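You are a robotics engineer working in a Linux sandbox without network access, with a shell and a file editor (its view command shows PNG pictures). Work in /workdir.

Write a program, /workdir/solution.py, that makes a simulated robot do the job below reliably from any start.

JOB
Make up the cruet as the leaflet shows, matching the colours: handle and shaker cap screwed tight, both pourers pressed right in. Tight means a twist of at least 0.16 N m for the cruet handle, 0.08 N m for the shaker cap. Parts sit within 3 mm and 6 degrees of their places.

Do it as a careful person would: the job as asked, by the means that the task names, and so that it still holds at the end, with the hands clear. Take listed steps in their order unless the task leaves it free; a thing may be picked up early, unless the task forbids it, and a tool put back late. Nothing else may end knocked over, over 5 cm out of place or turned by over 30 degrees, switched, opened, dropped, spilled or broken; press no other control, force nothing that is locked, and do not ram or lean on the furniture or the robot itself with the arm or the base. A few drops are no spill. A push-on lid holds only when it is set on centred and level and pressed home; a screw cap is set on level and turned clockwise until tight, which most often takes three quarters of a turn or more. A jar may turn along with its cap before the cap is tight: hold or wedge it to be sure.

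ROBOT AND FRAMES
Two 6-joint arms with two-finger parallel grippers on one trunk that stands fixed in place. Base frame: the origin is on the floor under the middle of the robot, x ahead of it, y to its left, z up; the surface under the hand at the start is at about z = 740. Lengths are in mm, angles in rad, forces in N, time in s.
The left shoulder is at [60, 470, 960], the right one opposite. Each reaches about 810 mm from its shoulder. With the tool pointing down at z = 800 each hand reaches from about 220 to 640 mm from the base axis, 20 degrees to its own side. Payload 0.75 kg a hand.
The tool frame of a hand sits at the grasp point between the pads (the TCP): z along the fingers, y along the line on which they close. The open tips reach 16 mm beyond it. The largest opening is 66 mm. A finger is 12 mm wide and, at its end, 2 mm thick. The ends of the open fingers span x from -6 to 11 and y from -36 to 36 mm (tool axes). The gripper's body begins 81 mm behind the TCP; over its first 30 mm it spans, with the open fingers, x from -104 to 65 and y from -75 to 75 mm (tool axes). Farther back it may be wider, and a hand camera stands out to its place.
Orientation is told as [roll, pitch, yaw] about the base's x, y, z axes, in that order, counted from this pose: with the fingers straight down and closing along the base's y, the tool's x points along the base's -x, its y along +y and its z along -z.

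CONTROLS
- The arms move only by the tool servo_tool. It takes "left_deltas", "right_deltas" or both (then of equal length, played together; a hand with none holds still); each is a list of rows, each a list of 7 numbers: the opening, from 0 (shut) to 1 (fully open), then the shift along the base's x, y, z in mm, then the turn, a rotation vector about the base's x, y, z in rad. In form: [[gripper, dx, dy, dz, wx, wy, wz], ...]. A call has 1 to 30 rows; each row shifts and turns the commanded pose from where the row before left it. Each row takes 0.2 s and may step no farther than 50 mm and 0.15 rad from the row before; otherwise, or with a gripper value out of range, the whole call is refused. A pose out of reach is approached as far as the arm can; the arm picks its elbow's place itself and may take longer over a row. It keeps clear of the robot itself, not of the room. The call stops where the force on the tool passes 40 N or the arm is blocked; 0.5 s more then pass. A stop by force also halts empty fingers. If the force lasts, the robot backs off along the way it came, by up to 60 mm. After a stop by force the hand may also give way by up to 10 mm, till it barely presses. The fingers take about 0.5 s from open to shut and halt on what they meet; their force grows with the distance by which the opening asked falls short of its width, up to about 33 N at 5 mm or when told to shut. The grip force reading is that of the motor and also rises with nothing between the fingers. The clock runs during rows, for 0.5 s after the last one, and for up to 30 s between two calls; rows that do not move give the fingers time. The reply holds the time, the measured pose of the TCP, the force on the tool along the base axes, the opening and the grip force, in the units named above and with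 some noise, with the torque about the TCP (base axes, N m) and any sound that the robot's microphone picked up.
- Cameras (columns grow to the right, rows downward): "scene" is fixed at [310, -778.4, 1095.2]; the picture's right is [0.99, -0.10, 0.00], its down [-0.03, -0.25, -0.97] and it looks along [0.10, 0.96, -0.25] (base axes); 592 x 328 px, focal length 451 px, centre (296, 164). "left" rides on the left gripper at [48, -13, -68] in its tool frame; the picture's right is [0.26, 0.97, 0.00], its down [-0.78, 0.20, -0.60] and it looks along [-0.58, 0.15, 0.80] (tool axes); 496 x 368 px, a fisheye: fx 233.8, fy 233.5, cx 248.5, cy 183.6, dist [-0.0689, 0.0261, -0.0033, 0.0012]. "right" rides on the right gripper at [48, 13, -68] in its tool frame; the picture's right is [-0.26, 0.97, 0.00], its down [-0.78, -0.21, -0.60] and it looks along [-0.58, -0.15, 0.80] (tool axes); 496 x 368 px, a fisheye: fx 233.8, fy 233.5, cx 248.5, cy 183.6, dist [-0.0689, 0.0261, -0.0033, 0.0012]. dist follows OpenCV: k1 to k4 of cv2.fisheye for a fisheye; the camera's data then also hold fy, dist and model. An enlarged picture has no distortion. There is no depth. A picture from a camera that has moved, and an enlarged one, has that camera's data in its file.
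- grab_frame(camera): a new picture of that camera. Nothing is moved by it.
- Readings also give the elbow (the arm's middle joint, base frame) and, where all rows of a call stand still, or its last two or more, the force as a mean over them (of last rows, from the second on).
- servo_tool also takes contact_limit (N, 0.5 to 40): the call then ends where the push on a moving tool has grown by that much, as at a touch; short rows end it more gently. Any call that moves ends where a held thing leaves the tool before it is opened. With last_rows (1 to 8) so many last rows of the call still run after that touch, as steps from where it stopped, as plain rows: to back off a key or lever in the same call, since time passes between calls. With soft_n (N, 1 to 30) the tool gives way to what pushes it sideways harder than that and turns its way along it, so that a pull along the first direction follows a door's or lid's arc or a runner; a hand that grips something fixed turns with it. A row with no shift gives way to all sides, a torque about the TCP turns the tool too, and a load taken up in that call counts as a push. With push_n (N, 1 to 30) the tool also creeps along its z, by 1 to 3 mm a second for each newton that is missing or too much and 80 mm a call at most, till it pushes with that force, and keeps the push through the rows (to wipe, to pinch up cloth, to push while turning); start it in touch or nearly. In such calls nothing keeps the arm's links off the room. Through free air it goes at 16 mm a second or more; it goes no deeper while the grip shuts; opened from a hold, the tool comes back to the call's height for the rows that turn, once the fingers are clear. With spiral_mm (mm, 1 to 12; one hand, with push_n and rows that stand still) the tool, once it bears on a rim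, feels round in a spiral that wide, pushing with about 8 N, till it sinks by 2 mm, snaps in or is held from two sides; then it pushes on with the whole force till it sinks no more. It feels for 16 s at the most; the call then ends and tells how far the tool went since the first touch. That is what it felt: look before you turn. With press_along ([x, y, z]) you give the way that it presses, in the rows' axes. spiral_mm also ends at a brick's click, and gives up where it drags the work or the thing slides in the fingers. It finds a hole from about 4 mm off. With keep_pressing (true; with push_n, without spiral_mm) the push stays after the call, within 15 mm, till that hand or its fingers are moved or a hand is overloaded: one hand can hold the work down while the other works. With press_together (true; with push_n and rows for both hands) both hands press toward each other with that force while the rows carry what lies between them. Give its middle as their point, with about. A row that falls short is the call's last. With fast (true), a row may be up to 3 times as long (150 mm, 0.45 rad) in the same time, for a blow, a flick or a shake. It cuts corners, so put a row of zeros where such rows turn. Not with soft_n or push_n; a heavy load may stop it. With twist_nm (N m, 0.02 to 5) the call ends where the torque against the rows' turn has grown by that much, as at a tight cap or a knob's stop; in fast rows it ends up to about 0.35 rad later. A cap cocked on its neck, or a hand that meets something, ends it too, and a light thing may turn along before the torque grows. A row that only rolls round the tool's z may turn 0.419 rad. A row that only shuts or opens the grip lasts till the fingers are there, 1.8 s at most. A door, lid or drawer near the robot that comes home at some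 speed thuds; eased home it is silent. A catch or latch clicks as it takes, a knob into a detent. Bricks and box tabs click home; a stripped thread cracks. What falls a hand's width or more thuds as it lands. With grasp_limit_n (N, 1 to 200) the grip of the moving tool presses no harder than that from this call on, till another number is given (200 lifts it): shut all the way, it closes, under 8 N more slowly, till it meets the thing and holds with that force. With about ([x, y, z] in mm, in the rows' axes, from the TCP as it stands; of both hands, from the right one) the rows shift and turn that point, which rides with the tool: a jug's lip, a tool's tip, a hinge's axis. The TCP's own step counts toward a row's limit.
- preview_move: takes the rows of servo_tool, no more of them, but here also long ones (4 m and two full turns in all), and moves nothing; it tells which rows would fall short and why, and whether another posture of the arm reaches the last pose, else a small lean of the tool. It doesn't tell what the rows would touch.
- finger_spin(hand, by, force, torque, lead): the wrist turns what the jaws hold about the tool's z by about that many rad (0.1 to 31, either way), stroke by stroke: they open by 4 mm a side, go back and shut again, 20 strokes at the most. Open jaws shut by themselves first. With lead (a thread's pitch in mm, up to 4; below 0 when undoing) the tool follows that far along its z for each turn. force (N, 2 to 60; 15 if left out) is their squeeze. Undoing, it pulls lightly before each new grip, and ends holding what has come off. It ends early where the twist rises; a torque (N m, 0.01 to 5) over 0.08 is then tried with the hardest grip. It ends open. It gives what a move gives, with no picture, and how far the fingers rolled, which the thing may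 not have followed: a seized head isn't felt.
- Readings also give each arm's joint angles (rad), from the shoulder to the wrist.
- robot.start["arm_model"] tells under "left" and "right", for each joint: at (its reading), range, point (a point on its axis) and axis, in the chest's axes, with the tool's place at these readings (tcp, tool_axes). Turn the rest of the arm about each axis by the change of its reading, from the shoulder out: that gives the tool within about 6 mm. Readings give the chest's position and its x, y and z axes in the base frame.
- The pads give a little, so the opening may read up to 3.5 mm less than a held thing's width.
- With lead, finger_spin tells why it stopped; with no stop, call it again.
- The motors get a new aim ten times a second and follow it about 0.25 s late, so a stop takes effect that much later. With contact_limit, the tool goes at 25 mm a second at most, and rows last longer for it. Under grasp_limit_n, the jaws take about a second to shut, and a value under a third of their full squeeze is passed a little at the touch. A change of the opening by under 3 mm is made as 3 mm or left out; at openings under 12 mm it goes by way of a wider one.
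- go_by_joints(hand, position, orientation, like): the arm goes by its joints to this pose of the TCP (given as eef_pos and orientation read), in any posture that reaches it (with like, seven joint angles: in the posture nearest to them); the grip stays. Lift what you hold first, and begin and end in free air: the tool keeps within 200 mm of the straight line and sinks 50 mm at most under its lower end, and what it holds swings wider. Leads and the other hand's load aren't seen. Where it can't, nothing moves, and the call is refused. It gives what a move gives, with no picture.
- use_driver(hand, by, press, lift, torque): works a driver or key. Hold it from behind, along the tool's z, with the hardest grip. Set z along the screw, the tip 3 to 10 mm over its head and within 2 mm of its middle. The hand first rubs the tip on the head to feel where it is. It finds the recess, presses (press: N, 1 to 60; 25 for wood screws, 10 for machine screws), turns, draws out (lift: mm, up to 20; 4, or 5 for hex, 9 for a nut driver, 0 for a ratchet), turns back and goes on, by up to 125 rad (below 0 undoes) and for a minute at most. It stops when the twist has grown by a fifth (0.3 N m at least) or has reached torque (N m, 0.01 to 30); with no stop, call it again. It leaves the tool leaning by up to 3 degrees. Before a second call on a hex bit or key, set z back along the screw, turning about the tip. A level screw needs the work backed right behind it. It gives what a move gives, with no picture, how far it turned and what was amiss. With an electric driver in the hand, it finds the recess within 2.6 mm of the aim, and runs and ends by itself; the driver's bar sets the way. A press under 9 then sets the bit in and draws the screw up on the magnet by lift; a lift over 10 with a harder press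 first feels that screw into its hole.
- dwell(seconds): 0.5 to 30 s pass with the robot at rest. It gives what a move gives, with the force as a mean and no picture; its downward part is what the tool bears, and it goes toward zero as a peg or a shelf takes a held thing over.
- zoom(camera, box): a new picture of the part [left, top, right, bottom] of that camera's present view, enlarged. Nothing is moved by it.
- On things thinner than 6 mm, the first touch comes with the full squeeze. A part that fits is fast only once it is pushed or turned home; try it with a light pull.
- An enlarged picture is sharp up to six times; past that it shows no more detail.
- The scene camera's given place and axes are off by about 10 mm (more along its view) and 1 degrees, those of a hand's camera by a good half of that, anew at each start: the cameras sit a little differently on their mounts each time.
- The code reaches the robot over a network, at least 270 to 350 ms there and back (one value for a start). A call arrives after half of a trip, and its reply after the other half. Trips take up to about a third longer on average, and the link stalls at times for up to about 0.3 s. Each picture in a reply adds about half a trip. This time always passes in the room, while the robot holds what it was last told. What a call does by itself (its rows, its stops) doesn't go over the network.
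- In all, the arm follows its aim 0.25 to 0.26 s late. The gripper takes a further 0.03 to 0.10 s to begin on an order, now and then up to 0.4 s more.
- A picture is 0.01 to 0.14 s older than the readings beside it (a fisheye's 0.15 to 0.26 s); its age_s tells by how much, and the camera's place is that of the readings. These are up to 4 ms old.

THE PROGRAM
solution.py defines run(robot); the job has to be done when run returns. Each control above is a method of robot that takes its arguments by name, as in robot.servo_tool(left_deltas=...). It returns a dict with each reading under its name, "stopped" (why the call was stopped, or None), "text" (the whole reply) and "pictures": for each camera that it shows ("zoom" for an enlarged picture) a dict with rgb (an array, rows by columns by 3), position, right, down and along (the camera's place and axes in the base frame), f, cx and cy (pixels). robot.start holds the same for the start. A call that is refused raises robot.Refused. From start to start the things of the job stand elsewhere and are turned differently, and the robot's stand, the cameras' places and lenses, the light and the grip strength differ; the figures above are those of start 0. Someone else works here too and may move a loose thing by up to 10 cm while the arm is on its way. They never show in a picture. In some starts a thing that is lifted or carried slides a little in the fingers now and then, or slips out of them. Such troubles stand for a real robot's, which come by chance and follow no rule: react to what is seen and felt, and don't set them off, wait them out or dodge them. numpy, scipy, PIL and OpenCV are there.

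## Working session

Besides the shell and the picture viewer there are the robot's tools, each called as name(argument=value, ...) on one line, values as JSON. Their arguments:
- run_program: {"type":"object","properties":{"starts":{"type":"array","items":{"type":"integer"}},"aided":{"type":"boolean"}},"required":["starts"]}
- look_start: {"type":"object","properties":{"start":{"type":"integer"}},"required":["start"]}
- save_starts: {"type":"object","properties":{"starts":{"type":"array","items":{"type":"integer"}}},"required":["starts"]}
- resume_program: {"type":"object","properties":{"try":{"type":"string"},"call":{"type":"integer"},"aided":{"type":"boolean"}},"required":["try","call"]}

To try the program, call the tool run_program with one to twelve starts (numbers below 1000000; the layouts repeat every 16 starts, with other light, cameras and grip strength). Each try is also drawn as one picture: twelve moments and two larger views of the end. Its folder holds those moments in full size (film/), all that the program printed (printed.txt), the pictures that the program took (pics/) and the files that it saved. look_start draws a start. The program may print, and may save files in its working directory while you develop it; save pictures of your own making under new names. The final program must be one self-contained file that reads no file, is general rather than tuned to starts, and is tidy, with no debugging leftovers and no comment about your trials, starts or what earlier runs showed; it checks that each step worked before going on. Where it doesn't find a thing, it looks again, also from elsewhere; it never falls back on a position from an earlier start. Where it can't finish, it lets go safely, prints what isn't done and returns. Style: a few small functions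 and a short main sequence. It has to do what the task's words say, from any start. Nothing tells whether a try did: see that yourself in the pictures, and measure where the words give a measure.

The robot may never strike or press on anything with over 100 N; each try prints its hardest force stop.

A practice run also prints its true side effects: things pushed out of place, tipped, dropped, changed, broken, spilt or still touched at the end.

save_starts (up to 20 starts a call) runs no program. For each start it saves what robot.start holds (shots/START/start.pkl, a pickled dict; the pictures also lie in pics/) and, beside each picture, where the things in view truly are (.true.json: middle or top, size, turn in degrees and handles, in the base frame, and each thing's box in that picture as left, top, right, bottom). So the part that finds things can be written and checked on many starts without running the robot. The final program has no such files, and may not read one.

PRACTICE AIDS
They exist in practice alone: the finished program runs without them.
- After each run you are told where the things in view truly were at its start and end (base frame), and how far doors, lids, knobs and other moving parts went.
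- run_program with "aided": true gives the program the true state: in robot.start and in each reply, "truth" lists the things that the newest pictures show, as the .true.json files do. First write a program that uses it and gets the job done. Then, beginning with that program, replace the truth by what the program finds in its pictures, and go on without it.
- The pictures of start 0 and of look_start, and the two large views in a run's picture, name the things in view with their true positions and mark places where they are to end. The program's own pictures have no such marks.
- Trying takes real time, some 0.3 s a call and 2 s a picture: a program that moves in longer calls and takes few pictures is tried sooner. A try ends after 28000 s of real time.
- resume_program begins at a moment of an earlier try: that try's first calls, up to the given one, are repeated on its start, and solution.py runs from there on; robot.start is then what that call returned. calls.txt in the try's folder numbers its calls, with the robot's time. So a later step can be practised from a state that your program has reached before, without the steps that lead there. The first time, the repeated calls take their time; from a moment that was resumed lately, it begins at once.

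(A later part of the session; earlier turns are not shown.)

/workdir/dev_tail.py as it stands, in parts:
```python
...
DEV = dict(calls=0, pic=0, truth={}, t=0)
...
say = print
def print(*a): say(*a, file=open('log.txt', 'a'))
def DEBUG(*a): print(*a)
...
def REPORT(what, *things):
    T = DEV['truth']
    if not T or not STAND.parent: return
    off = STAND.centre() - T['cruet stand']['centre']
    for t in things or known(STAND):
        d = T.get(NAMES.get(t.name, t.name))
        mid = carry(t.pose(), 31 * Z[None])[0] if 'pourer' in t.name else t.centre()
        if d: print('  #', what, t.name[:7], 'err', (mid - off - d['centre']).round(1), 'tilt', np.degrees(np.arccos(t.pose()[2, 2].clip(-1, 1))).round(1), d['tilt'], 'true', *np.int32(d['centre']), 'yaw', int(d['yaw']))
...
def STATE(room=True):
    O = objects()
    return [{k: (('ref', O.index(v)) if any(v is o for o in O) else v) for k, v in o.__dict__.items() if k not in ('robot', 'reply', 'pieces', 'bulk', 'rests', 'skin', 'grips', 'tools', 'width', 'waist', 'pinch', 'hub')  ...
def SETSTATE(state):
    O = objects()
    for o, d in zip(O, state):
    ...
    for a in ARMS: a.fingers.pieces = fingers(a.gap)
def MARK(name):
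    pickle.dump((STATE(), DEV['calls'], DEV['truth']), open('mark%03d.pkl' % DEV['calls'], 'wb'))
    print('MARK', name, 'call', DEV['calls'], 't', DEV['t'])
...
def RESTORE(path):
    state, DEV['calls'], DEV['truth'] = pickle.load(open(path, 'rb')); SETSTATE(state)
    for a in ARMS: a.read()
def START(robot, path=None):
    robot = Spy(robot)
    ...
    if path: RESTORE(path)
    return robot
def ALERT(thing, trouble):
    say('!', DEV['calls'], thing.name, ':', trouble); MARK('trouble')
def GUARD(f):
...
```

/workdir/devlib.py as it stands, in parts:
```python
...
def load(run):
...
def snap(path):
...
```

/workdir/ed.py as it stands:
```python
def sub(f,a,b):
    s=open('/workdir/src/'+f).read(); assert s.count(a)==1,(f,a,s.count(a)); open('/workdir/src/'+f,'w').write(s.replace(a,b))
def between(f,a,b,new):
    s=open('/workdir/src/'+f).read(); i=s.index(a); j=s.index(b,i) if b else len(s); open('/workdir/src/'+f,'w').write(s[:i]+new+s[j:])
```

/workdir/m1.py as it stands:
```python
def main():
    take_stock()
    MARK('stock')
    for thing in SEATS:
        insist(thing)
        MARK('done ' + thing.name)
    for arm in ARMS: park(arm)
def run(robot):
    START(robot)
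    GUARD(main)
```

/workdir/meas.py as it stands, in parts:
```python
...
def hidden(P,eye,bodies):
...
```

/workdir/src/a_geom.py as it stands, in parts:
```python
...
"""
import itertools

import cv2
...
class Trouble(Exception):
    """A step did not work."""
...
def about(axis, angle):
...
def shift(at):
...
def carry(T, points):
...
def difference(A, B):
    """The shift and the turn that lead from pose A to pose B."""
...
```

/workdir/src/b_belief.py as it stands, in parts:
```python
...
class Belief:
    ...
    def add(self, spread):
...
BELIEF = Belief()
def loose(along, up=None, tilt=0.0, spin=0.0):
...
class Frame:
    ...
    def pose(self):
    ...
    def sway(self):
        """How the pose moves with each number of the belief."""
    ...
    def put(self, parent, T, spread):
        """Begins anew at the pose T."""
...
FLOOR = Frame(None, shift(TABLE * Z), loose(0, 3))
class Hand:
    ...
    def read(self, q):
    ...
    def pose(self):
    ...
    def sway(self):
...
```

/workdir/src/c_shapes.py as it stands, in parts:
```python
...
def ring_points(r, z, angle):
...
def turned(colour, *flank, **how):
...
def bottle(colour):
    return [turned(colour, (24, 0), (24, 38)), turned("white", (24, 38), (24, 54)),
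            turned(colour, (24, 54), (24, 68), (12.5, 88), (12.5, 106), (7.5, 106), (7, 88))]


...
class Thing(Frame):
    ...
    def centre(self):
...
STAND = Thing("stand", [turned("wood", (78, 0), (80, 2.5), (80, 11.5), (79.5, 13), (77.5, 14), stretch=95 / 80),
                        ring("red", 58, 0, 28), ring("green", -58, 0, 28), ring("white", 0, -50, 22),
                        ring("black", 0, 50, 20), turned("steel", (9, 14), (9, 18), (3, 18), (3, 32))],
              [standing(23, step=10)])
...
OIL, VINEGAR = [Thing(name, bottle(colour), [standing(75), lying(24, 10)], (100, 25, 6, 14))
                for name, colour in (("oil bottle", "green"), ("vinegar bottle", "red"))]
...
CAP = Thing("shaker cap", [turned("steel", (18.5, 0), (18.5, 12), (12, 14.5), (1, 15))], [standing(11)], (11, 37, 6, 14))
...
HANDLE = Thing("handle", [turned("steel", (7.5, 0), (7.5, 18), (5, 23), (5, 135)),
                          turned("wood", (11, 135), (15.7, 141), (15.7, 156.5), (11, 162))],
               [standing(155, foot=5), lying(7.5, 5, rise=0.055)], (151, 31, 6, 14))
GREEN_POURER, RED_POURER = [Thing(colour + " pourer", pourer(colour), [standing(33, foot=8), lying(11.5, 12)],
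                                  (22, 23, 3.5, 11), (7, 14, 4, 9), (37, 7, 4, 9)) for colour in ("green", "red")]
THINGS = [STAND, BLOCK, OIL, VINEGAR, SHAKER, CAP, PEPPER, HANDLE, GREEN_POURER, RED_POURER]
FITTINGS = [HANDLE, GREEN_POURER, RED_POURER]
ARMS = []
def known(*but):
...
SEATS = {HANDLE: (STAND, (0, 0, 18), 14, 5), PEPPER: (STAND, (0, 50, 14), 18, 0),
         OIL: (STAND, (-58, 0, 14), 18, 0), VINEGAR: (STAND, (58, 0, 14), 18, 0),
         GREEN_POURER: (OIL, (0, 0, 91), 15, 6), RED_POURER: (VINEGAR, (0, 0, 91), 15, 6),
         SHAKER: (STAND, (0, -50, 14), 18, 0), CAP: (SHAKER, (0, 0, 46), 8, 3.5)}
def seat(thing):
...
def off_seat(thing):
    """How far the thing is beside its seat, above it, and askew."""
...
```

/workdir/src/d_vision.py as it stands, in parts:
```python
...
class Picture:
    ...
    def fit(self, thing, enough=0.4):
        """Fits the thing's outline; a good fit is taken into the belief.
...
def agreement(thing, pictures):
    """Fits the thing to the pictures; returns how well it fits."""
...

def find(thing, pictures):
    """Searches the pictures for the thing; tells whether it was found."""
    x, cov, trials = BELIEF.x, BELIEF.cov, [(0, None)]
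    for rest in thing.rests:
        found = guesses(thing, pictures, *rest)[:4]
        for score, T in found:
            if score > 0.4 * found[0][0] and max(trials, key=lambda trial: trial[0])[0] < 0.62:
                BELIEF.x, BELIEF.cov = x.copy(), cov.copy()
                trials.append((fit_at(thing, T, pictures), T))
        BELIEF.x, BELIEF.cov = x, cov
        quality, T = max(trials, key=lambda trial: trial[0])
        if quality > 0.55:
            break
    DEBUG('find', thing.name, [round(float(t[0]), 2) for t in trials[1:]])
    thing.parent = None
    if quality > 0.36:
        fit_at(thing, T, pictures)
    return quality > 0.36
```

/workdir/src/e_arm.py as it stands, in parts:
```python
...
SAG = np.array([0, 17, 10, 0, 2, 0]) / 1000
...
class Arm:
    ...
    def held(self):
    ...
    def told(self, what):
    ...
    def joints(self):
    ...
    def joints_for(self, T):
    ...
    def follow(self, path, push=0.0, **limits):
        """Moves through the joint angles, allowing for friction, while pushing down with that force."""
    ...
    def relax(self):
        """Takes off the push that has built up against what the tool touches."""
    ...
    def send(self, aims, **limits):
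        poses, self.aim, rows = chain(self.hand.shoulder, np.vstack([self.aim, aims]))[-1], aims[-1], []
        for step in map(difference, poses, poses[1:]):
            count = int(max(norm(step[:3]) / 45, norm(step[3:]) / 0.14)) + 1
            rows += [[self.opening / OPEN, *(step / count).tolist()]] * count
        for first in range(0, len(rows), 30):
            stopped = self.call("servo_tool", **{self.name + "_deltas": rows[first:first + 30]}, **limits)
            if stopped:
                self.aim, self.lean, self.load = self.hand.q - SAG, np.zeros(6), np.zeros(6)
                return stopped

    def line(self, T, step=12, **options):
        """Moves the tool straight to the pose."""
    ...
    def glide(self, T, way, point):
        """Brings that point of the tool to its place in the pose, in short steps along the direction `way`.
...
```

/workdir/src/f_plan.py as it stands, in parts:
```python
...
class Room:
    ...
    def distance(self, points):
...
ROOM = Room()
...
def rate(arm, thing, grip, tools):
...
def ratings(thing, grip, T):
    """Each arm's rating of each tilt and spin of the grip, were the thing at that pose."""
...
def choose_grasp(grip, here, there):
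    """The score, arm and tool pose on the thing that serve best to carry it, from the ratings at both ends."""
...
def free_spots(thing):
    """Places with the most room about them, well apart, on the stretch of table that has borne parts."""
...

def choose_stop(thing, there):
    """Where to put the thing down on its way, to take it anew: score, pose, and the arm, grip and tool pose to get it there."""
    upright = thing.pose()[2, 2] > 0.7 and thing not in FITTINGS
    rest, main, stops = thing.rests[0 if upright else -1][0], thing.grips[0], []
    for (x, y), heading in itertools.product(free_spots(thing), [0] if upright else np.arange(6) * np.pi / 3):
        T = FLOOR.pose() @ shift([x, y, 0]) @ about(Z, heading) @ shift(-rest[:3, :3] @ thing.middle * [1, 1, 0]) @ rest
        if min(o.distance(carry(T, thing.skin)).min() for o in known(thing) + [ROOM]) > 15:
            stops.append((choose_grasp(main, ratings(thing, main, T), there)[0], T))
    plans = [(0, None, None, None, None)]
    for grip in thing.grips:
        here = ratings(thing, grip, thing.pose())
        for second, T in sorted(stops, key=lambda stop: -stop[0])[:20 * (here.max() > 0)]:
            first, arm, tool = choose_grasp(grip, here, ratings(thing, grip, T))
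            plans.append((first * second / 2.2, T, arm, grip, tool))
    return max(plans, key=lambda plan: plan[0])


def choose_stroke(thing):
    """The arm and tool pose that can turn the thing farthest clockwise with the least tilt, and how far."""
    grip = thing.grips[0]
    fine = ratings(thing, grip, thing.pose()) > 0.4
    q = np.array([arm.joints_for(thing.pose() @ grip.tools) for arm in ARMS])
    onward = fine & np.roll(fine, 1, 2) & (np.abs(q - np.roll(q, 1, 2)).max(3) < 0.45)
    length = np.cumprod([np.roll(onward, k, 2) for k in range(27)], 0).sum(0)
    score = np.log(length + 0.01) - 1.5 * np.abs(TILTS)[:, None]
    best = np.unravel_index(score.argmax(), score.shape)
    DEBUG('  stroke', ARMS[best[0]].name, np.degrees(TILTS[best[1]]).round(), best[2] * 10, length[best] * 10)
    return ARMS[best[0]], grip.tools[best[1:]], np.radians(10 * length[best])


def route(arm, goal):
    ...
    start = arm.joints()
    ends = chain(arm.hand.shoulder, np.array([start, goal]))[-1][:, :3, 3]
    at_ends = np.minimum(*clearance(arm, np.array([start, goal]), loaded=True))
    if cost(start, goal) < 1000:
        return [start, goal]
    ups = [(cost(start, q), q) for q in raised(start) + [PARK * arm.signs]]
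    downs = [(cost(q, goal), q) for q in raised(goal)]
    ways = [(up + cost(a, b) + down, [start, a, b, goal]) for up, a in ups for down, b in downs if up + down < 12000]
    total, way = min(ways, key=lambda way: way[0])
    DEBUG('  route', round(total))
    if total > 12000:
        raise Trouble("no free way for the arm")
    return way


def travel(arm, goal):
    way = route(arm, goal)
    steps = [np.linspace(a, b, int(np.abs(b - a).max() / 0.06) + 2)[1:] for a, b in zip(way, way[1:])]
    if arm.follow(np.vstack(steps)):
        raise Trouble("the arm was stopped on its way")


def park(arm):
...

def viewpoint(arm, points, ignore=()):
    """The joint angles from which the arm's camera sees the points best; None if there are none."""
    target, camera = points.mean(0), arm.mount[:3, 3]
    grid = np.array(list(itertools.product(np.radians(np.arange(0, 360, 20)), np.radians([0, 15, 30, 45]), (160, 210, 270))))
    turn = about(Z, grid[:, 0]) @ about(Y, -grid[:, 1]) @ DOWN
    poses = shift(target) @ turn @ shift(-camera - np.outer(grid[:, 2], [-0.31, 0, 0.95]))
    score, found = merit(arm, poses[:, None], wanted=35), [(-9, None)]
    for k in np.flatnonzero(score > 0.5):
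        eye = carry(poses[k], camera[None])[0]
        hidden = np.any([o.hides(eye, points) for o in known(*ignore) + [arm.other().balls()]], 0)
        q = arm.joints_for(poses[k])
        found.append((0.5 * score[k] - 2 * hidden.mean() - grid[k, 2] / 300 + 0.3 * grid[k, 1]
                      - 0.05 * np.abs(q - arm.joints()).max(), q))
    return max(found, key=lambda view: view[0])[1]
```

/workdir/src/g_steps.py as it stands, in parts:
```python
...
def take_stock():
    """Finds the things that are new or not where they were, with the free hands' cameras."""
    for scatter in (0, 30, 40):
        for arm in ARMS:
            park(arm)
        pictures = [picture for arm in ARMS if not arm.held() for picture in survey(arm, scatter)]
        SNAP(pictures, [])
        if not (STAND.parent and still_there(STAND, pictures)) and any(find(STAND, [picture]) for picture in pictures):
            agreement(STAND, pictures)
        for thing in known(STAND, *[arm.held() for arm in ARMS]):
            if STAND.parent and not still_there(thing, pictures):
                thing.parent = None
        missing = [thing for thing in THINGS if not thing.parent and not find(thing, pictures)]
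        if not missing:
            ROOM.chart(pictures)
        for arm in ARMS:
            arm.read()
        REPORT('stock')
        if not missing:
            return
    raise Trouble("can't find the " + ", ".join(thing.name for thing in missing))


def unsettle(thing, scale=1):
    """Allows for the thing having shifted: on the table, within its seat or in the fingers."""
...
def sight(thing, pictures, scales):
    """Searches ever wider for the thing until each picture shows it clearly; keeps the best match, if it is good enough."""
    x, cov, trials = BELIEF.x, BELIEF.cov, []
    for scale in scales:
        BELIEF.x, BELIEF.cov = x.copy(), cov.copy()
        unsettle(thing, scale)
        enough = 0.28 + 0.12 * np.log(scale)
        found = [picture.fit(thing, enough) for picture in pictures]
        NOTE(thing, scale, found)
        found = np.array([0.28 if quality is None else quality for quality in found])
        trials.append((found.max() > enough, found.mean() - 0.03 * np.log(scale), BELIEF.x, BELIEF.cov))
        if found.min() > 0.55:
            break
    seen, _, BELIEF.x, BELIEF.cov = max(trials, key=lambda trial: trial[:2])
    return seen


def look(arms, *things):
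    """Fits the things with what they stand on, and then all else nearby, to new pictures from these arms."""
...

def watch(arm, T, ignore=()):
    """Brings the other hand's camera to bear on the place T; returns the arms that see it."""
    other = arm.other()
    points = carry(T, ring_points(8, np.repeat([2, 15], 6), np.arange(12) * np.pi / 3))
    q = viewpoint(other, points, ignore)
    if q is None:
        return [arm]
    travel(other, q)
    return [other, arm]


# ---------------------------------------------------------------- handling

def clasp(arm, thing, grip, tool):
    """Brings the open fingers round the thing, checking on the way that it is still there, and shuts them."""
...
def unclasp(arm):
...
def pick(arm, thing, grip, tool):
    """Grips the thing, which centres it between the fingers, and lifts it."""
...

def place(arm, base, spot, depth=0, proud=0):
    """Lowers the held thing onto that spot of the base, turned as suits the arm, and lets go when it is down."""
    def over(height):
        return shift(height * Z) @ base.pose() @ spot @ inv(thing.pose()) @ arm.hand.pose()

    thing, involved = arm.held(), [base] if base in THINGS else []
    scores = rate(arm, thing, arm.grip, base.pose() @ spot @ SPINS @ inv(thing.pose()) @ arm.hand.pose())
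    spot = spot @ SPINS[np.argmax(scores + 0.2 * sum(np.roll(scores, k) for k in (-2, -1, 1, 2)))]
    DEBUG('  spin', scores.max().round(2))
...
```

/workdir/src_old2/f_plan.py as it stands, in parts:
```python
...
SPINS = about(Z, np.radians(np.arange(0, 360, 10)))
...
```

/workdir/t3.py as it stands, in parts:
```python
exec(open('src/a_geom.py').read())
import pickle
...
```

View /workdir/v/m.png

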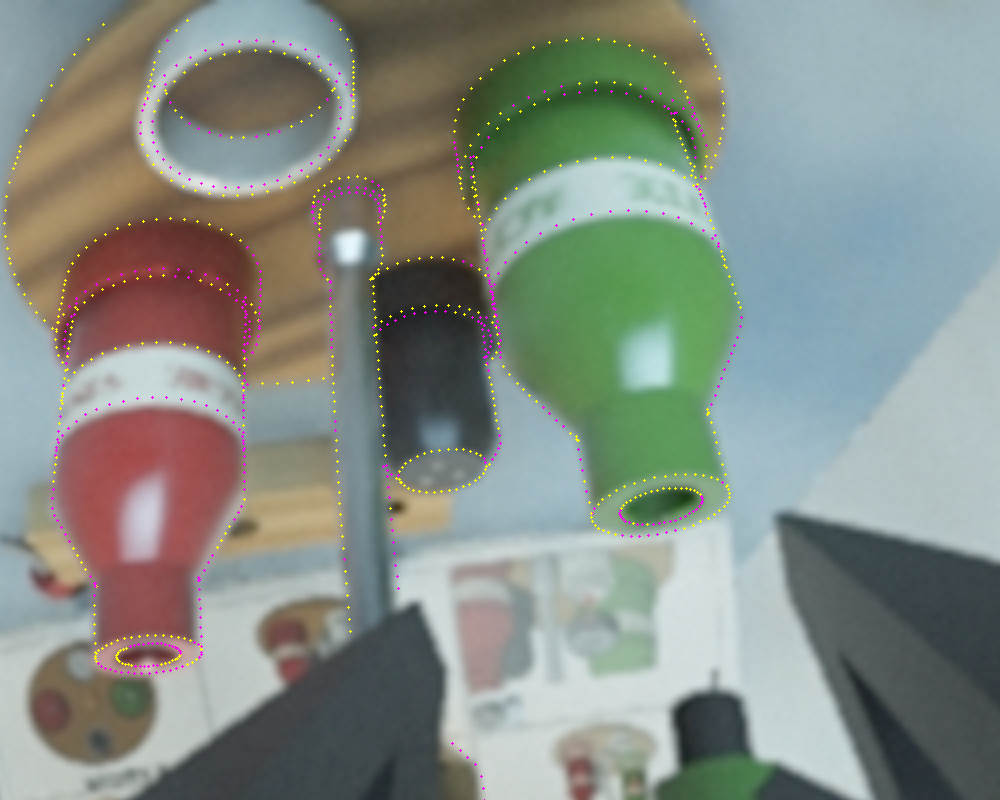

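```bash
cd /workdir; python3 - <<'E'
from ed import *
sub('c_shapes.py','''[turned(colour, (24, 0), (24, 38)), turned("white", (24, 38), (24, 54)),
            turned(colour, (24, 54),''','''[turned(colour, (24, 0), (24, 38)), turned("white", (24, 38), (24, 55)),
            turned(colour, (24, 55),''')
E
cat > t16.py <<'E'
exec(open('t15.py').read().split("if __name__=='__main__':\n  pics")[0])
def tl(t):
    H=(t.sway()-t.parent.sway())[3:5];return '%.1f+-%s'%(np.degrees(np.arccos(t.pose()[2,2])),np.degrees(np.sqrt(np.diag(H@BELIEF.cov@H.T))).round(1))
for k in (545,548,554,561,621):
  for sc in (1,3,8):
    pics,things=snap('runs/029_start20/snap%d.pkl'%k);t=things[-1]
    for b in (STAND,OIL): sight(b,pics,(1,))
    unsettle(t,sc);o=[k,sc,tl(t)]
    for r in range(2):
      for p in pics: o+=['|',round(float(p.fit(t,.28) or 0),2),tl(t)]
    say(*o)
E
python3 t16.py
```

```text
545 1 1.2+-[1.7 1.4] | 0.34 4.7+-[1.  1.3] | 0.72 4.6+-[0.9 1.2] | 0.32 5.8+-[0.7 1.1] | 0.76 5.6+-[0.7 1.1]
545 3 1.2+-[4.4 3.4] | 0.66 13.2+-[1.1 1.4] | 0.43 13.6+-[1.  1.2] | 0.63 14.6+-[0.9 1. ] | 0.44 14.4+-[0.9 0.9]
545 8 1.2+-[11.5  8.9] | 0.65 16.3+-[1.6 1.7] | 0.44 15.6+-[1.4 1.4] | 0.65 16.1+-[1.4 1.2] | 0.44 15.9+-[1.4 1.1]
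548 1 0.5+-[1.6 1.3] | 0.4 2.1+-[0.9 1.2] | 0.0 2.1+-[0.9 1.2] | 0.38 2.6+-[0.7 1.1] | 0.66 2.5+-[0.7 1. ]
548 3 0.6+-[4.4 3.4] | 0.55 10.2+-[1.1 1.4] | 0.59 7.9+-[1.  1.1] | 0.54 8.8+-[0.8 1. ] | 0.66 7.8+-[0.8 0.9]
548 8 0.6+-[11.5  8.8] | 0.72 14.1+-[1.6 1.4] | 0.46 14.6+-[1.5 1.3] | 0.72 14.8+-[1.4 1. ] | 0.45 15.0+-[1.4 1. ]
554 1 0.4+-[1.6 1.3] | 0.53 0.7+-[0.9 1. ] | 0.7 0.6+-[0.8 1. ] | 0.49 1.0+-[0.6 0.9] | 0.78 0.8+-[0.6 0.9]
554 3 0.4+-[4.3 3.4] | 0.54 6.3+-[1.  1.5] | 0.58 5.8+-[0.9 1.1] | 0.52 6.3+-[0.7 1. ] | 0.56 6.0+-[0.7 0.9]
554 8 0.4+-[11.4  8.8] | 0.58 9.0+-[1.2 1.7] | 0.56 6.9+-[1.1 1.3] | 0.61 7.4+-[0.9 1.1] | 0.59 6.7+-[0.9 1. ]
561 1 0.2+-[1.6 1.3] | 0.4 1.1+-[0.9 1.1] | 0.0 1.1+-[0.9 1.1] | 0.37 1.3+-[0.7 1. ] | 0.0 1.3+-[0.7 1. ]
561 3 0.2+-[4.3 3.4] | 0.62 8.3+-[1.1 1.6] | 0.58 6.7+-[1.  1.2] | 0.65 7.6+-[0.8 1.1] | 0.58 6.9+-[0.8 0.9]
561 8 0.2+-[11.3  8.9] | 0.69 14.7+-[1.6 1.5] | 0.5 14.6+-[1.5 1.2] | 0.71 15.1+-[1.5 1. ] | 0.46 15.0+-[1.5 1. ]
621 1 1.0+-[1.1 1.8] | 0.38 2.2+-[0.9 1.1] | 0.61 2.2+-[0.9 1.1] | 0.34 2.3+-[0.9 0.8] | 0.61 2.2+-[0.8 0.8]
621 3 1.0+-[2.4 5. ] | 0.3 9.6+-[1.6 1. ] | 0.45 10.1+-[1.5 0.9] | 0.3 10.1+-[1.4 0.7] | 0.45 10.3+-[1.3 0.7]
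621 8 1.0+-[ 6.1 13.1] | 0.55 16.0+-[1.9 1.8] | 0.37 15.4+-[1.4 1.7] | 0.57 16.0+-[1.2 1.6] | 0.38 15.7+-[1.1 1.6]
```

```bash
cd /workdir; awk '/MARK trouble call 512/{f=1} f' runs/029_start18/log.txt | grep -v "still\|# stock" | cut -c1-170 | head -50; grep -h "wound\|pressed\|heard" runs/029_start{17,24,18,20}/log.txt | cut -c1-150
```

```text
MARK trouble call 512 t 975.6
  spin 1.0
  look 534 stand 0.64/0.86 oilbot 0.78/0.69 greenp 0.65/0.41
  look 537 stand 0.64/0.87 oilbot 0.80/0.71 greenp 0.65/0.31
  # over green p err [3.  1.2 0.6] tilt 0.5 2 true 374 79 902 yaw 16
  look 544 stand 0.62/0.94 oilbot 0.85/0.60 greenp 0.55/0.31
  down [ 1.8  1.2  8.5 -2.5  0.8  0.2] [-5.  3.  8.]
  # down green p err [3.2 2.2 2.1] tilt 2.2 3 true 375 78 883 yaw 16
  look 548 stand 0.65/0.73 oilbot 0.27/0.57 greenp 0.41/0.34
  look 551 stand 0.57/0.70 oilbot 0.39/0.40 greenp 0.43/0.35
  # over green p err [ 3.2  2.5 -0.4] tilt 1.5 2 true 369 75 903 yaw 16
  look 556 stand 0.58/0.93 oilbot 0.34/0.35 oilbot*3 0.82/0.77 greenp 0.51/0.33
  down [ 2.9  2.1  5.6 -1.  -2.1  0.8] [-3.8  4.1 10.3]
  # down green p err [ 3.3  2.8 -0.5] tilt 0.8 2 true 375 76 900 yaw 17
  look 560 stand 0.61/0.58 oilbot 0.16/0.27 oilbot*3 0.39/0.37 oilbot*6 0.76/0.72 greenp 0.53/0.24
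  look 563 stand 0.66/0.51 oilbot 0.36/0.24 oilbot*3 0.37/0.44 oilbot*6 0.71/0.63 greenp 0.52/0.27
  # over green p err [4.3 3.2 0.4] tilt 2.4 3 true 368 74 945 yaw 16
  look 570 stand 0.57/0.81 oilbot 0.26/0.67 greenp 0.52/0.15
  down [-0.4 -0.8 -1.4  0.9 -0.5  0.4] [-0.8  0.7  0.6]
  # down green p err [3.9 3.2 0.5] tilt 4.5 4 true 371 76 935 yaw 17
MARK down green pourer call 570 t 1069.9
  look 575 stand 0.65/0.78 oilbot 0.02/0.23 greenp 0.18/0.07 greenp*3 0.22/0.18 greenp*6 0.23/0.30
Trouble with the green pourer: the green pourer isn't where it was
MARK trouble call 575 t 1076.1
  route 2579
  route 313
find oil bottle [0.16, 0.17, 0.19, 0.2, 0.61]
find green pourer [0.2, 0.2]
find green pourer [0.29, 0.56, 0.22, 0.27]
 fetch green pourer 2.26
 pick green pourer left 23 tilt 90.0
  look 637 greenp 0.35 greenp*3 0.43 greenp*6 0.42
Trouble with the green pourer: the green pourer isn't where it was
MARK trouble call 637 t 1241.5
 fetch green pourer 2.36
 pick green pourer left 23 tilt 80.0
  look 669 greenp 0.47
  look 671 greenp 0.29 greenp*3 0.34 greenp*6 0.33
Trouble with the green pourer: the green pourer isn't where it was
MARK trouble call 671 t 1323.8
Traceback (most recent call last):
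  File "solution.py", line 1419, in GUARD
    try: f()
         ~^^
  File "solution.py", line 1427, in main
    insist(thing)
    ~~~~~~^^^^^^^
  File "solution.py", line 1343, in insist
    raise Trouble(f"gave up on the {thing.name}")
<run_path>.Trouble: gave up on the green pourer
  wound [-4.5  6.3 10.1] [-0.11 -0.19  0.28]
  !! 410 heard: snap
  pressed 40 [ 5.9 -7.7 34. ]
  !! 476 heard: snap
  pressed 40 [ 0.4  3.  32.4]
  wound [ 7.7 -8.7  9.2] [ 0.05 -0.13  0.3 ]
  wound [ 7.2  6.6 11. ] [-0.04  0.45  0.6 ]
  !! 548 heard: snap
  pressed 30 [ 1.1 -5.1 29.6]
  !! 614 heard: snap
  pressed 35 [ 7.   9.5 33.5]
  wound [ 7.2 -9.7 13.9] [ 0.06 -0.02  0.23]
  wound [-4.3  5.5  8.9] [-0.18 -0.12  0.25]
  wound [ 5.8 -6.5 10.5] [0.12 0.   0.46]
```

```bash
cd /workdir; for s in 24 20 17; do awk '/MARK mounted handle/{f=1} /MARK done handle/{f=0} f' runs/029_start$s/log.txt | grep "stroke\|# at handle\|twisted" | awk '/stroke/{a=$2" "$3" "$4" "$5} /# at/{b=$(NF-4)" "$(NF-3)" "$(NF-2)" "$NF} /twisted/{print a" | "b" | "$0}' | cut -c1-120; echo; done
```

```text
right 30.0 310 40 | 457 21 843 62 |   twisted -39.0 [7.7 9.7 8.9] [0.03 0.25 0.09]
right -30.0 130 90 | 450 19 843 25 |   twisted -91.0 [-0.2 -4.5 12.1] [-0.27 -0.04  0.08]
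right -30.0 130 100 | 446 18 843 -67 |   twisted -103.0 [-0.2 -6.6 13.4] [-0.01 -0.04  0.13]
right -25.0 120 90 | 451 11 842 -168 |   twisted -92.0 [-3.9 -9.2 12. ] [ 0.   -0.1   0.09]
right -30.0 130 110 | 454 5 842 103 |   twisted -111.0 [-2.  -7.2 15.9] [-0.11 -0.05  0.1 ]
right -30.0 130 110 | 449 4 842 -10 |   twisted -111.0 [-2.8 -9.9 15.4] [-0.14 -0.04  0.11]
right -30.0 140 120 | 445 4 842 -121 |   twisted -121.0 [-2.5 -8.  15.4] [-0.01 -0.15  0.14]
right -30.0 140 120 | 442 3 841 113 |   twisted -121.0 [-1.1 -7.2 13.6] [-0.03 -0.04  0.09]
right -20.0 130 100 | 442 3 841 -6 |   twisted -101.0 [-3.9 -9.5  9.9] [ 0.03 -0.01  0.1 ]
right -25.0 140 120 | 442 -2 841 -105 |   twisted -121.0 [-2.6 -7.9 12.1] [-0.01 -0.1   0.13]
right -25.0 140 120 | 442 -2 840 133 |   twisted -121.0 [-2.5 -6.3 12.4] [ 0.25 -0.01  0.09]
right -25.0 140 120 | 438 -2 840 13 |   twisted -121.0 [-3.2 -8.2 12.9] [-0.03 -0.18  0.08]
right -25.0 140 120 | 436 -3 840 -111 |   twisted -121.0 [-1.3 -6.6 13. ] [ 0.09 -0.16  0.12]
right -20.0 130 110 | 433 -3 839 130 |   twisted -65.0 [-2.3 -2.6 -1.2] [ 0.25 -0.14 -0.32]
right -25.0 140 130 | 433 -6 839 72 |   twisted -5.0 [-8.9 -7.7 -2.5] [-0.12  0.08 -0.12]

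left -25.0 100 130 | 440 23 843 88 |   twisted -130.0 [-8.9  5.4 13.2] [-0.04 -0.07  0.16]
left -25.0 100 130 | 441 31 843 -39 |   twisted -130.0 [-7.8  2.5 13.4] [-0.16  0.01  0.14]
left -15.0 90 110 | 439 34 842 -169 |   twisted -109.0 [-7.3  5.6 10.3] [-0.02 -0.06  0.12]
left -20.0 100 140 | 440 37 842 81 |   twisted -140.0 [-8.8  6.6 15.2] [-0.08  0.01  0.15]
left -20.0 100 140 | 439 41 842 -61 |   twisted -140.0 [-6.5  2.2 13.5] [-0.03 -0.01  0.18]
left -15.0 90 130 | 439 42 841 161 |   twisted -130.0 [-8.9  6.2 10.9] [-0.04 -0.04  0.17]
left -20.0 100 150 | 439 47 841 32 |   twisted -151.0 [-8.4  4.  12.8] [ 0.01 -0.12  0.15]
left -10.0 90 130 | 439 48 840 -117 |   twisted -130.0 [-6.5  4.6 12.8] [ 0.06 -0.03  0.11]
left -10.0 90 130 | 439 50 840 113 |   twisted -130.0 [-7.2  4.4 13.3] [ 0.03 -0.03  0.14]
left -10.0 90 130 | 439 50 840 -15 |   twisted -130.0 [-6.6  4.6 10.9] [-0.06 -0.09  0.14]
left -10.0 90 130 | 439 50 839 -144 |   twisted -99.0 [ 2.2 -2.2  2.5] [ 0.1   0.19 -0.38]
left -10.0 90 140 | 439 51 839 115 |   twisted -8.0 [-6.6  9.2 -0.6] [-0.12 -0.09 -0.22]

left 0.0 150 270 | 352 84 843 -6 |   twisted 90.0 [ 4.1 -4.9  2.7] [-0.23 -0.05  0.12]
left 0.0 150 270 | 351 84 842 85 |   twisted 90.0 [ 1.  -1.3  1.7] [-0.29 -0.13  0.08]
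left 0.0 150 270 | 350 85 842 176 |   twisted 90.0 [ 5.8 -7.5  6.4] [-0.02  0.08  0.09]
left 0.0 150 270 | 350 85 841 -93 |   twisted 90.0 [ 5.9 -7.4  6.5] [ 0.12 -0.07  0.07]
left 0.0 150 270 | 350 85 840 -3 |   twisted 90.0 [ 5.1 -6.9  6. ] [ 0.2  -0.18  0.11]
left 0.0 150 270 | 350 85 839 87 |   twisted -91.0 [-1.8  2.1 -1. ] [-0.12 -0.13 -0.28]
left 0.0 150 270 | 350 85 839 -3 |   twisted -7.0 [ 2.2 -3.4  1.8] [ 0.06 -0.03 -0.34]
```

```bash
cd /workdir; python3 - <<'E'
from ed import *
# ---- look
sub('g_steps.py','''        found = np.array([0.28 if quality is None else quality for quality in found])
        trials.append((found.max() > enough, found.mean() - 0.03 * np.log(scale), BELIEF.x, BELIEF.cov))
        if found.min() > 0.55:
            break''','''        found = np.array([0.3 if quality is None else quality for quality in found])
        trials.append((found.max() > enough, found[0] + found.mean() - 0.07 * np.log(scale), BELIEF.x, BELIEF.cov))
        if found.min() > 0.65:
            break''')
sub('g_steps.py','''    """Searches ever wider for the thing until each picture shows it clearly; keeps the best match, if it is good enough."""''',
'''    """Searches ever wider for the thing and keeps the best match, by the first picture above all.

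    Tells whether the pictures agree with the thing being there."""''')
between('g_steps.py','def watch(','# ---------------------------------------------------------------- handling','''def watch(arm, T, ignore, elsewhere=False):
    """Brings the other hand's camera to bear on the place T; returns the arms that see it."""
    other = arm.other()
    points = carry(T, ring_points(8, np.repeat([2, 15], 6), np.arange(12) * np.pi / 3))
    q = viewpoint(other, points, ignore, elsewhere)
    if q is None:
        return [arm]
    travel(other, q)
    return [other, arm]


''')
sub('f_plan.py','''def viewpoint(arm, points, ignore=()):
    """The joint angles from which the arm's camera sees the points best; None if there are none."""
    target, camera = points.mean(0), arm.mount[:3, 3]
''','''def viewpoint(arm, points, ignore, elsewhere):
    """The joint angles from which the arm's camera sees the points best, if asked from a new side; None if there are none."""
    target, camera = points.mean(0), arm.mount[:3, 3]
    old = arm.camera.pose()[:3, 3] - target
''')
sub('f_plan.py','''        found.append((0.5 * score[k] - 2 * hidden.mean() - grid[k, 2] / 300 + 0.3 * grid[k, 1]
''','''        novelty = elsewhere * norm(np.cross(old, eye - target)) / norm(old) / norm(eye - target)
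        found.append((0.5 * score[k] - 2 * hidden.mean() - grid[k, 2] / 300 + 0.3 * grid[k, 1] + novelty
''')
# ---- planning
between('f_plan.py','def choose_stop(','def choose_stroke(','''def stops(thing):
    """Poses to put the thing down in, each with the score of the best grasp that leads from there to its seat."""
    main, found = thing.grips[0], []
    there = ratings(thing, main, seat(thing))
    for (x, y), (rest, _, step) in itertools.product(free_spots(thing), thing.rests[thing in FITTINGS:]):
        for heading in np.radians(np.arange(0, 360, max(step, 60))):
            T = FLOOR.pose() @ shift([x, y, 0]) @ about(Z, heading) @ shift(-rest[:3, :3] @ thing.middle * [1, 1, 0]) @ rest
            if min(o.distance(carry(T, thing.skin)).min() for o in known(thing) + [ROOM]) > 15:
                found.append((choose_grasp(main, ratings(thing, main, T), there)[0], T))
    return sorted(found, key=lambda stop: -stop[0])[:20]


def choose_pick(thing):
    """The arm, grip and tool pose to take the thing by, and whether it is to be put down somewhere handier first."""
    main = thing.grips[0]
    score, arm, tool = choose_grasp(main, ratings(thing, main, thing.pose()), ratings(thing, main, seat(thing)))
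    plans = [(score, arm, main, tool, False)]
    DEBUG(' fetch', thing.name, score.round(2))
    if score < 1.8:
        places = stops(thing)
        for grip in thing.grips:
            here = ratings(thing, grip, thing.pose())
            for second, T in places if here.max() > 0 else []:
                first, arm, tool = choose_grasp(grip, here, ratings(thing, grip, T))
                plans.append((first * second / 2.2, arm, grip, tool, True))
    score, *plan = max(plans, key=lambda plan: plan[0])
    if not score:
        raise Trouble(f"no hand can bring the {thing.name} to its place")
    return plan


''')
sub('f_plan.py','''    return ARMS[best[0]], grip.tools[best[1:]], np.radians(10 * length[best])''','''    if not fine[best]:
        raise Trouble(f"no hand can get at the {thing.name}")
    return ARMS[best[0]], grip.tools[best[1:]], np.radians(10 * length[best])''')
sub('f_plan.py','''    total, way = min(ways, key=lambda way: way[0])
    DEBUG('  route', round(total))''','''    total, way = min(ways, key=lambda way: way[0], default=(np.inf, None))
    DEBUG('  route', np.round(total))''')
sub('f_plan.py','''def travel(arm, goal):
''','''def travel(arm, goal):
    if np.isnan(goal).any():
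        raise Trouble("out of reach")
''')
# ---- arm
sub('e_arm.py','''            if stopped:
                self.aim, self.lean, self.load = self.hand.q - SAG, np.zeros(6), np.zeros(6)
                return stopped
''','''            dropped = self.gap < 2.5 and self.held()
            if stopped or dropped:
                self.aim, self.lean, self.load = self.hand.q - SAG, np.zeros(6), np.zeros(6)
            if dropped:
                dropped.parent = None
                raise Trouble(f"the {dropped.name} slipped out of the fingers")
            if stopped:
                return stopped
''')
# ---- find: seat hypothesis
sub('d_vision.py','''def find(thing, pictures):
    """Searches the pictures for the thing; tells whether it was found."""
    x, cov, trials = BELIEF.x, BELIEF.cov, [(0, None)]
''','''def seated(thing, pictures):
    """Tells whether the thing is on its seat."""
    if thing not in SEATS or SEATS[thing][0].parent not in THINGS and SEATS[thing][0] is not STAND:
        return False
    x, cov = BELIEF.x.copy(), BELIEF.cov.copy()
    thing.put(SEATS[thing][0], shift(SEATS[thing][3] / 2 * Z) @ seat(thing), loose(1, 2.5, 0.01))
    quality = agreement(thing, pictures)
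    DEBUG('seated', thing.name, round(quality, 2))
    if quality < 0.45:
        BELIEF.x, BELIEF.cov, thing.parent = x, cov, None
    return quality >= 0.45


def find(thing, pictures):
    """Searches the table for the thing; tells whether it was found."""
    x, cov, trials = BELIEF.x, BELIEF.cov, [(0, None)]
''')
sub('g_steps.py','''if not thing.parent and not find(thing, pictures)]''','''if not (thing.parent or find(thing, pictures) or seated(thing, pictures))]''')
# ---- handling
between('g_steps.py','def place(',None,'''def set_aside(arm):
    """Puts the held thing down on the table, by touch, where it is easiest to take anew."""
    thing = arm.held()
    hold = inv(thing.pose()) @ arm.hand.pose()
    choices = [(0, None)]
    for second, T in stops(thing):
        tools = T @ SPINS @ hold
        choices += zip(rate(arm, thing, arm.grip, tools) * (0.5 + second), tools)
    score, tool = max(choices, key=lambda choice: choice[0])
    DEBUG(' set aside', thing.name, np.round(score, 2))
    if tool is None:
        raise Trouble(f"there is no place to put the {thing.name} down")
    park(arm.other())
    travel(arm, arm.joints_for(shift(25 * Z) @ tool))
    arm.glide(shift(-1.5 * Z) @ tool, -Z, arm.grip.pinch)
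    thing.put(FLOOR, tool @ inv(hold), loose(3, 0.5, 0.01, 3 / thing.size))
    unclasp(arm)
    look([arm], thing)
    REPORT('aside', thing)
    park(arm)


def place(arm):
    """Lowers the held thing into its seat, turned as suits the arm, and lets go when it has sunk in."""
    def over(height):
        return shift(height * Z) @ seat(thing) @ spin @ inv(thing.pose()) @ arm.hand.pose()

    thing = arm.held()
    base, _, depth, proud = SEATS[thing]
    scores = rate(arm, thing, arm.grip, seat(thing) @ SPINS @ inv(thing.pose()) @ arm.hand.pose())
    DEBUG('  spin', scores.max().round(2))
    if scores.max() <= 0:
        raise Trouble(f"the {thing.name} can't be seated as it is held")
    spin = SPINS[np.argmax(scores + 0.2 * sum(np.roll(scores, k) for k in (-2, -1, 1, 2)))]
    travel(arm, arm.joints_for(over(depth + 30)))
    for attempt in range(4):
        arms = watch(arm, shift(depth * Z) @ seat(thing), [thing, base], elsewhere=attempt > 0)
        look(arms, base, thing)
        arm.line(over(depth + 12))
        look(arms, base, thing)
        REPORT('over', thing)
        arm.glide(over(0), -Z, (inv(arm.hand.pose()) @ thing.pose())[:3, 3])
        look(arms, base, thing)
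        beside, above, askew = off_seat(thing)
        DEBUG('  down', round(beside, 1), round(above, 1), round(np.degrees(askew), 1), arm.told('contact_force'))
        REPORT('down', thing)
        if above < (depth + proud) / 2 and beside < 5:
            MARK('down ' + thing.name)
            thing.put(base, shift(np.clip(above, 0, proud) * Z) @ seat(thing) @ spin, loose(1, 1, 0.01))
            unclasp(arm)
            look(arms, thing)
            REPORT('released', thing)
            return
        arm.relax()
        arm.line(shift((depth + 20 - above) * Z) @ arm.hand.pose())
    raise Trouble(f"the {thing.name} doesn't go down")


def fetch(thing):
    """Picks the thing up so that it can be seated, if need be after putting it down somewhere handier."""
    for _ in range(3):
        for arm in ARMS:
            park(arm)
        arm, grip, tool, by_a_stop = choose_pick(thing)
        pick(arm, thing, grip, tool)
        if not by_a_stop:
            return
        set_aside(arm)
    raise Trouble(f"found no good hold on the {thing.name}")


def twist(arm, angle, push, nudge=(0, 0, 0), pace=0.1, **limits):
    """Turns the gripped thing clockwise while pressing it down and nudging it aside; tells why that was stopped."""
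    arm.follow(arm.joints()[None], push=push)
    tool = arm.hand.pose()
    axis = carry(tool, arm.grip.pinch[None])[0]
    share = np.linspace(0, 1, int(angle / pace) + 2)[1:, None]
    path = pose(-angle * share * Z, axis + share * nudge) @ shift(-axis) @ tool
    return arm.follow(arm.joints_for(path), push=push, **limits)


def screw(thing, push, torque):
    """Turns the thing stroke by stroke until a new stroke meets that torque at once, then winds it a little more.

    The push keeps what it sits on from turning along, and a nudge keeps the stand from wandering."""
    home = STAND.centre()
    for _ in range(26):
        arm, tool, angle = choose_stroke(thing)
        clasp(arm, thing, thing.grips[0], tool)
        before, nudge = arm.hand.pose(), np.clip(0.4 * (home - STAND.centre()), -4, 4) * [1, 1, 0]
        stopped = twist(arm, angle, push, nudge, twist_nm=torque)
        tight = "torque" in str(stopped) and norm(difference(before, arm.hand.pose())[3:]) < 0.35
        DEBUG('  twisted', np.degrees(difference(before, arm.hand.pose())[5]).round(), arm.told('contact_force'), arm.told('ft_torque'))
        if tight:
            twist(arm, 0.3, push + 2, pace=0.04)
            DEBUG('  wound', arm.told('contact_force'), arm.told('ft_torque'))
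        unclasp(arm)
        if tight:
            return arm
    raise Trouble(f"the {thing.name} doesn't get tight")


def press(thing):
    """Pushes the pourer straight down, harder and harder, until it has snapped home and bears a firm push."""
    arm, tool, _ = choose_stroke(thing)
    clasp(arm, thing, thing.grips[0], tool)
    snapped = False
    for push in range(10, 51, 5):
        stopped = arm.follow(arm.joints()[None], push=push)
        snapped |= "snap" in arm.reply["text"]
        if stopped or arm.told("contact_force")[2] > (26 if snapped else 35):
            break
    DEBUG('  pressed', push, snapped, arm.told('contact_force'))
    unclasp(arm)
    thing.put(thing.parent, shift((0 if snapped else 3) * Z) @ seat(thing), loose(0.5, 2.5, 0.01))
    return arm


# ---------------------------------------------------------------- the job

FASTEN = {HANDLE: lambda: screw(HANDLE, 10, 0.2), CAP: lambda: screw(CAP, 16, 0.09),
          GREEN_POURER: lambda: press(GREEN_POURER), RED_POURER: lambda: press(RED_POURER)}
MOUNTED = set()


def home(thing):
    beside, above, askew = off_seat(thing)
    DEBUG('  off seat', thing.name, round(beside, 1), round(above, 1), round(np.degrees(askew), 1))
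    return thing.parent is SEATS[thing][0] and beside < 3 and above < 2.2 and askew < 0.09


def still_to_do():
    return [thing for thing in SEATS if thing not in MOUNTED or not home(thing)]


def mount(thing):
    """Takes the thing from wherever it has got to, on the table, in a hand or on its seat, to its finished state."""
    MOUNTED.discard(thing)
    if thing.parent is FLOOR:
        fetch(thing)
    for arm in ARMS:
        if arm.held() is thing:
            place(arm)
    MARK('mounted ' + thing.name)
    if thing in FASTEN:
        arm = FASTEN[thing]()
        look(watch(arm, thing.pose(), [thing, thing.parent]), thing)
    REPORT('done', thing)
    if not home(thing):
        raise Trouble(f"the {thing.name} isn't right home")
    MOUNTED.add(thing)


def back_off():
    """Takes both hands away from whatever they may be touching."""
    for arm in ARMS:
        if arm.held():
            arm.relax()
            arm.line(shift(30 * Z) @ arm.hand.pose())
        elif arm.opening == 0:
            unclasp(arm)


def assemble():
    """Mounts the parts in order. After any trouble, and at the end, looks everything over and goes on from how it stands."""
    tried = []
    for _ in range(14):
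        try:
            back_off()
            take_stock()
            MARK('stock')
            if not still_to_do():
                return
            for arm in ARMS:
                if arm.held() and (arm.grip is not arm.held().grips[0] or tried.count(arm.held()) % 2 == 0):
                    set_aside(arm)
            for thing in still_to_do():
                tried.append(thing)
                mount(thing)
                MARK('done ' + thing.name)
        except Trouble as trouble:
            print(f"Trouble: {trouble}")
            ALERT(trouble)


def retire():
    """Puts down whatever is still held and takes the hands away."""
    with contextlib.suppress(Trouble):
        back_off()
    for arm in ARMS:
        with contextlib.suppress(Trouble):
            if arm.held():
                set_aside(arm)
        with contextlib.suppress(Trouble):
            park(arm)
''')
sub('a_geom.py','import itertools\n','import contextlib\nimport itertools\n')
sub('../dev_tail.py',"""def ALERT(thing, trouble):
    say('!', DEV['calls'], thing.name, ':', trouble); MARK('trouble')""","""def ALERT(trouble):
    say('!', DEV['calls'], trouble); MARK('trouble')""")
sub('../dev_tail.py',"pickle.dump((STATE(), DEV['calls'], DEV['truth']), open(","pickle.dump((STATE(), DEV['calls'], DEV['truth'], [t.name for t in MOUNTED]), open(")
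sub('../dev_tail.py',"state, DEV['calls'], DEV['truth'] = pickle.load(open(path, 'rb')); SETSTATE(state)","state, DEV['calls'], DEV['truth'], *done = pickle.load(open(path, 'rb')); SETSTATE(state)\n    MOUNTED.update(t for t in THINGS if done and t.name in done[0])")
open('m1.py','w').write('''def main():
    assemble()
    retire()
    say('left:', [t.name for t in still_to_do()], 'calls', DEV['calls'])
def run(robot):
    START(robot)
    GUARD(main)
''')
E
python3 t14.py 029_start20:540,548,545,554,561,621 029_start18:366,391,398 | grep -v "oil bot err"; cat t9.py
```

```text
start20/snap540  greenp 0.53 greenp*3 0.49 greenp*8 0.57 0.3s
  #  green p err [ 0.8 -0.2  1. ] tilt 87.3 90 true 609 144 787 yaw -144
start20/snap548  stand 0.53/0.67 stand*3 0.53/0.68 oilbot 0.65/0.53 oilbot*3 0.66/0.73 greenp 0.34/0.70 greenp*3 0.55/0.59 greenp*8 0.71/0.42 1.4s
  #  green p err [1.3 0.8 0.2] tilt 14.1 12 true 411 104 902 yaw 44
start20/snap545  stand 0.53/0.64 stand*3 0.52/0.63 oilbot 0.66/- oilbot*3 0.68/- oilbot*8 0.70/- greenp 0.32/0.76 greenp*3 0.65/0.43 greenp*8 0.64/0.46 1.4s
  #  green p err [-0.2 -0.2  1.4] tilt 13.6 12 true 415 105 925 yaw 43
start20/snap554  stand 0.53/0.64 stand*3 0.53/0.65 oilbot 0.72/0.77 greenp 0.51/- greenp*3 0.52/0.59 greenp*8 0.61/0.38 1.2s
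  #  green p err [0.6 0.4 0.8] tilt 5.8 12 true 414 105 890 yaw 44
start20/snap561  stand 0.52/0.68 stand*3 0.51/0.68 oilbot 0.70/- oilbot*3 0.70/0.79 greenp 0.45/- greenp*3 0.62/0.58 greenp*8 0.69/0.47 1.4s
  #  green p err [ 0.3  0.6 -0. ] tilt 6.9 13 true 413 104 905 yaw 43
start20/snap621  stand 0.54/0.70 stand*3 0.54/0.70 oilbot 0.62/0.82 oilbot*3 0.64/0.85 oilbot*8 0.63/0.82 greenp 0.37/0.65 greenp*3 0.30/- greenp*8 0.53/0.47 1.5s
  #  green p err [ 0.7 -0.3  1.1] tilt 16.0 14 true 415 107 900 yaw 152
start18/snap366  greenp - greenp*3 - greenp*8 - 0.1s
  #  green p err [-0.1  2.  -0.8] tilt 87.3 90 true 580 182 787 yaw -7
start18/snap391  stand 0.64/0.76 stand*3 0.66/0.78 oilbot 0.79/0.77 greenp 0.75/- greenp*3 0.75/- greenp*8 0.76/- 1.0s
  #  green p err [ 2.9  2.4 -0.1] tilt 0.6 3 true 372 80 905 yaw 26
start18/snap398  stand 0.62/0.86 stand*3 0.62/0.86 oilbot 0.78/0.75 greenp 0.72/0.45 greenp*3 0.70/0.48 greenp*8 0.69/0.49 1.1s
  #  green p err [2.  2.1 0.4] tilt 2.2 4 true 374 76 891 yaw 25
exec(open('devlib.py').read())
for s in map(int,sys.argv[1:]) if sys.argv[1:] else range(16):
    T=layout(s);DEBUG=lambda *a:None;out=[];t0=time.time()
    b=T.get('slotted block')
    if b: ROOM.clutter=norm((np.abs(PLAN[...,:2]-b['centre'][:2])-[65,58]).clip(0),axis=2)
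    def tilt(G): return round(np.degrees(np.arccos(-G[2,2]))*np.sign(-G[2,0]))
    for t in SEATS:
        g=t.grips[0];here,there=ratings(t,g,t.pose()),ratings(t,g,seat(t))
        sc,arm,G=choose_grasp(g,here,there)
        o='%s %s%+d %.1f'%(t.name[:4],arm.name[0],tilt(G),sc)
        if sc<2:
            t1=time.time();b,S,arm,g2,G=choose_stop(t,there)
            o+=' [stop %.1f %s %ds]'%(b,(s,S[:2,3].round(),S[:2,2].round(1),arm.name,g2.width,tilt(G),rate(arm,t,g2,(t.pose()@G)[None]).round(2),choose_grasp(g,ratings(t,g,S),there)[0].round(1)) if b else '',time.time()-t1)
        t.put(SEATS[t][0],seat(t),loose(0))
        if t in FITTINGS+[CAP]:
            arm,G,a=choose_stroke(t);o+=' (%s%+d %d)'%(arm.name[0],tilt(G),np.degrees(a))
        out.append(o)
    print(s,' | '.join(out),round(time.time()-t0),flush=True)
```

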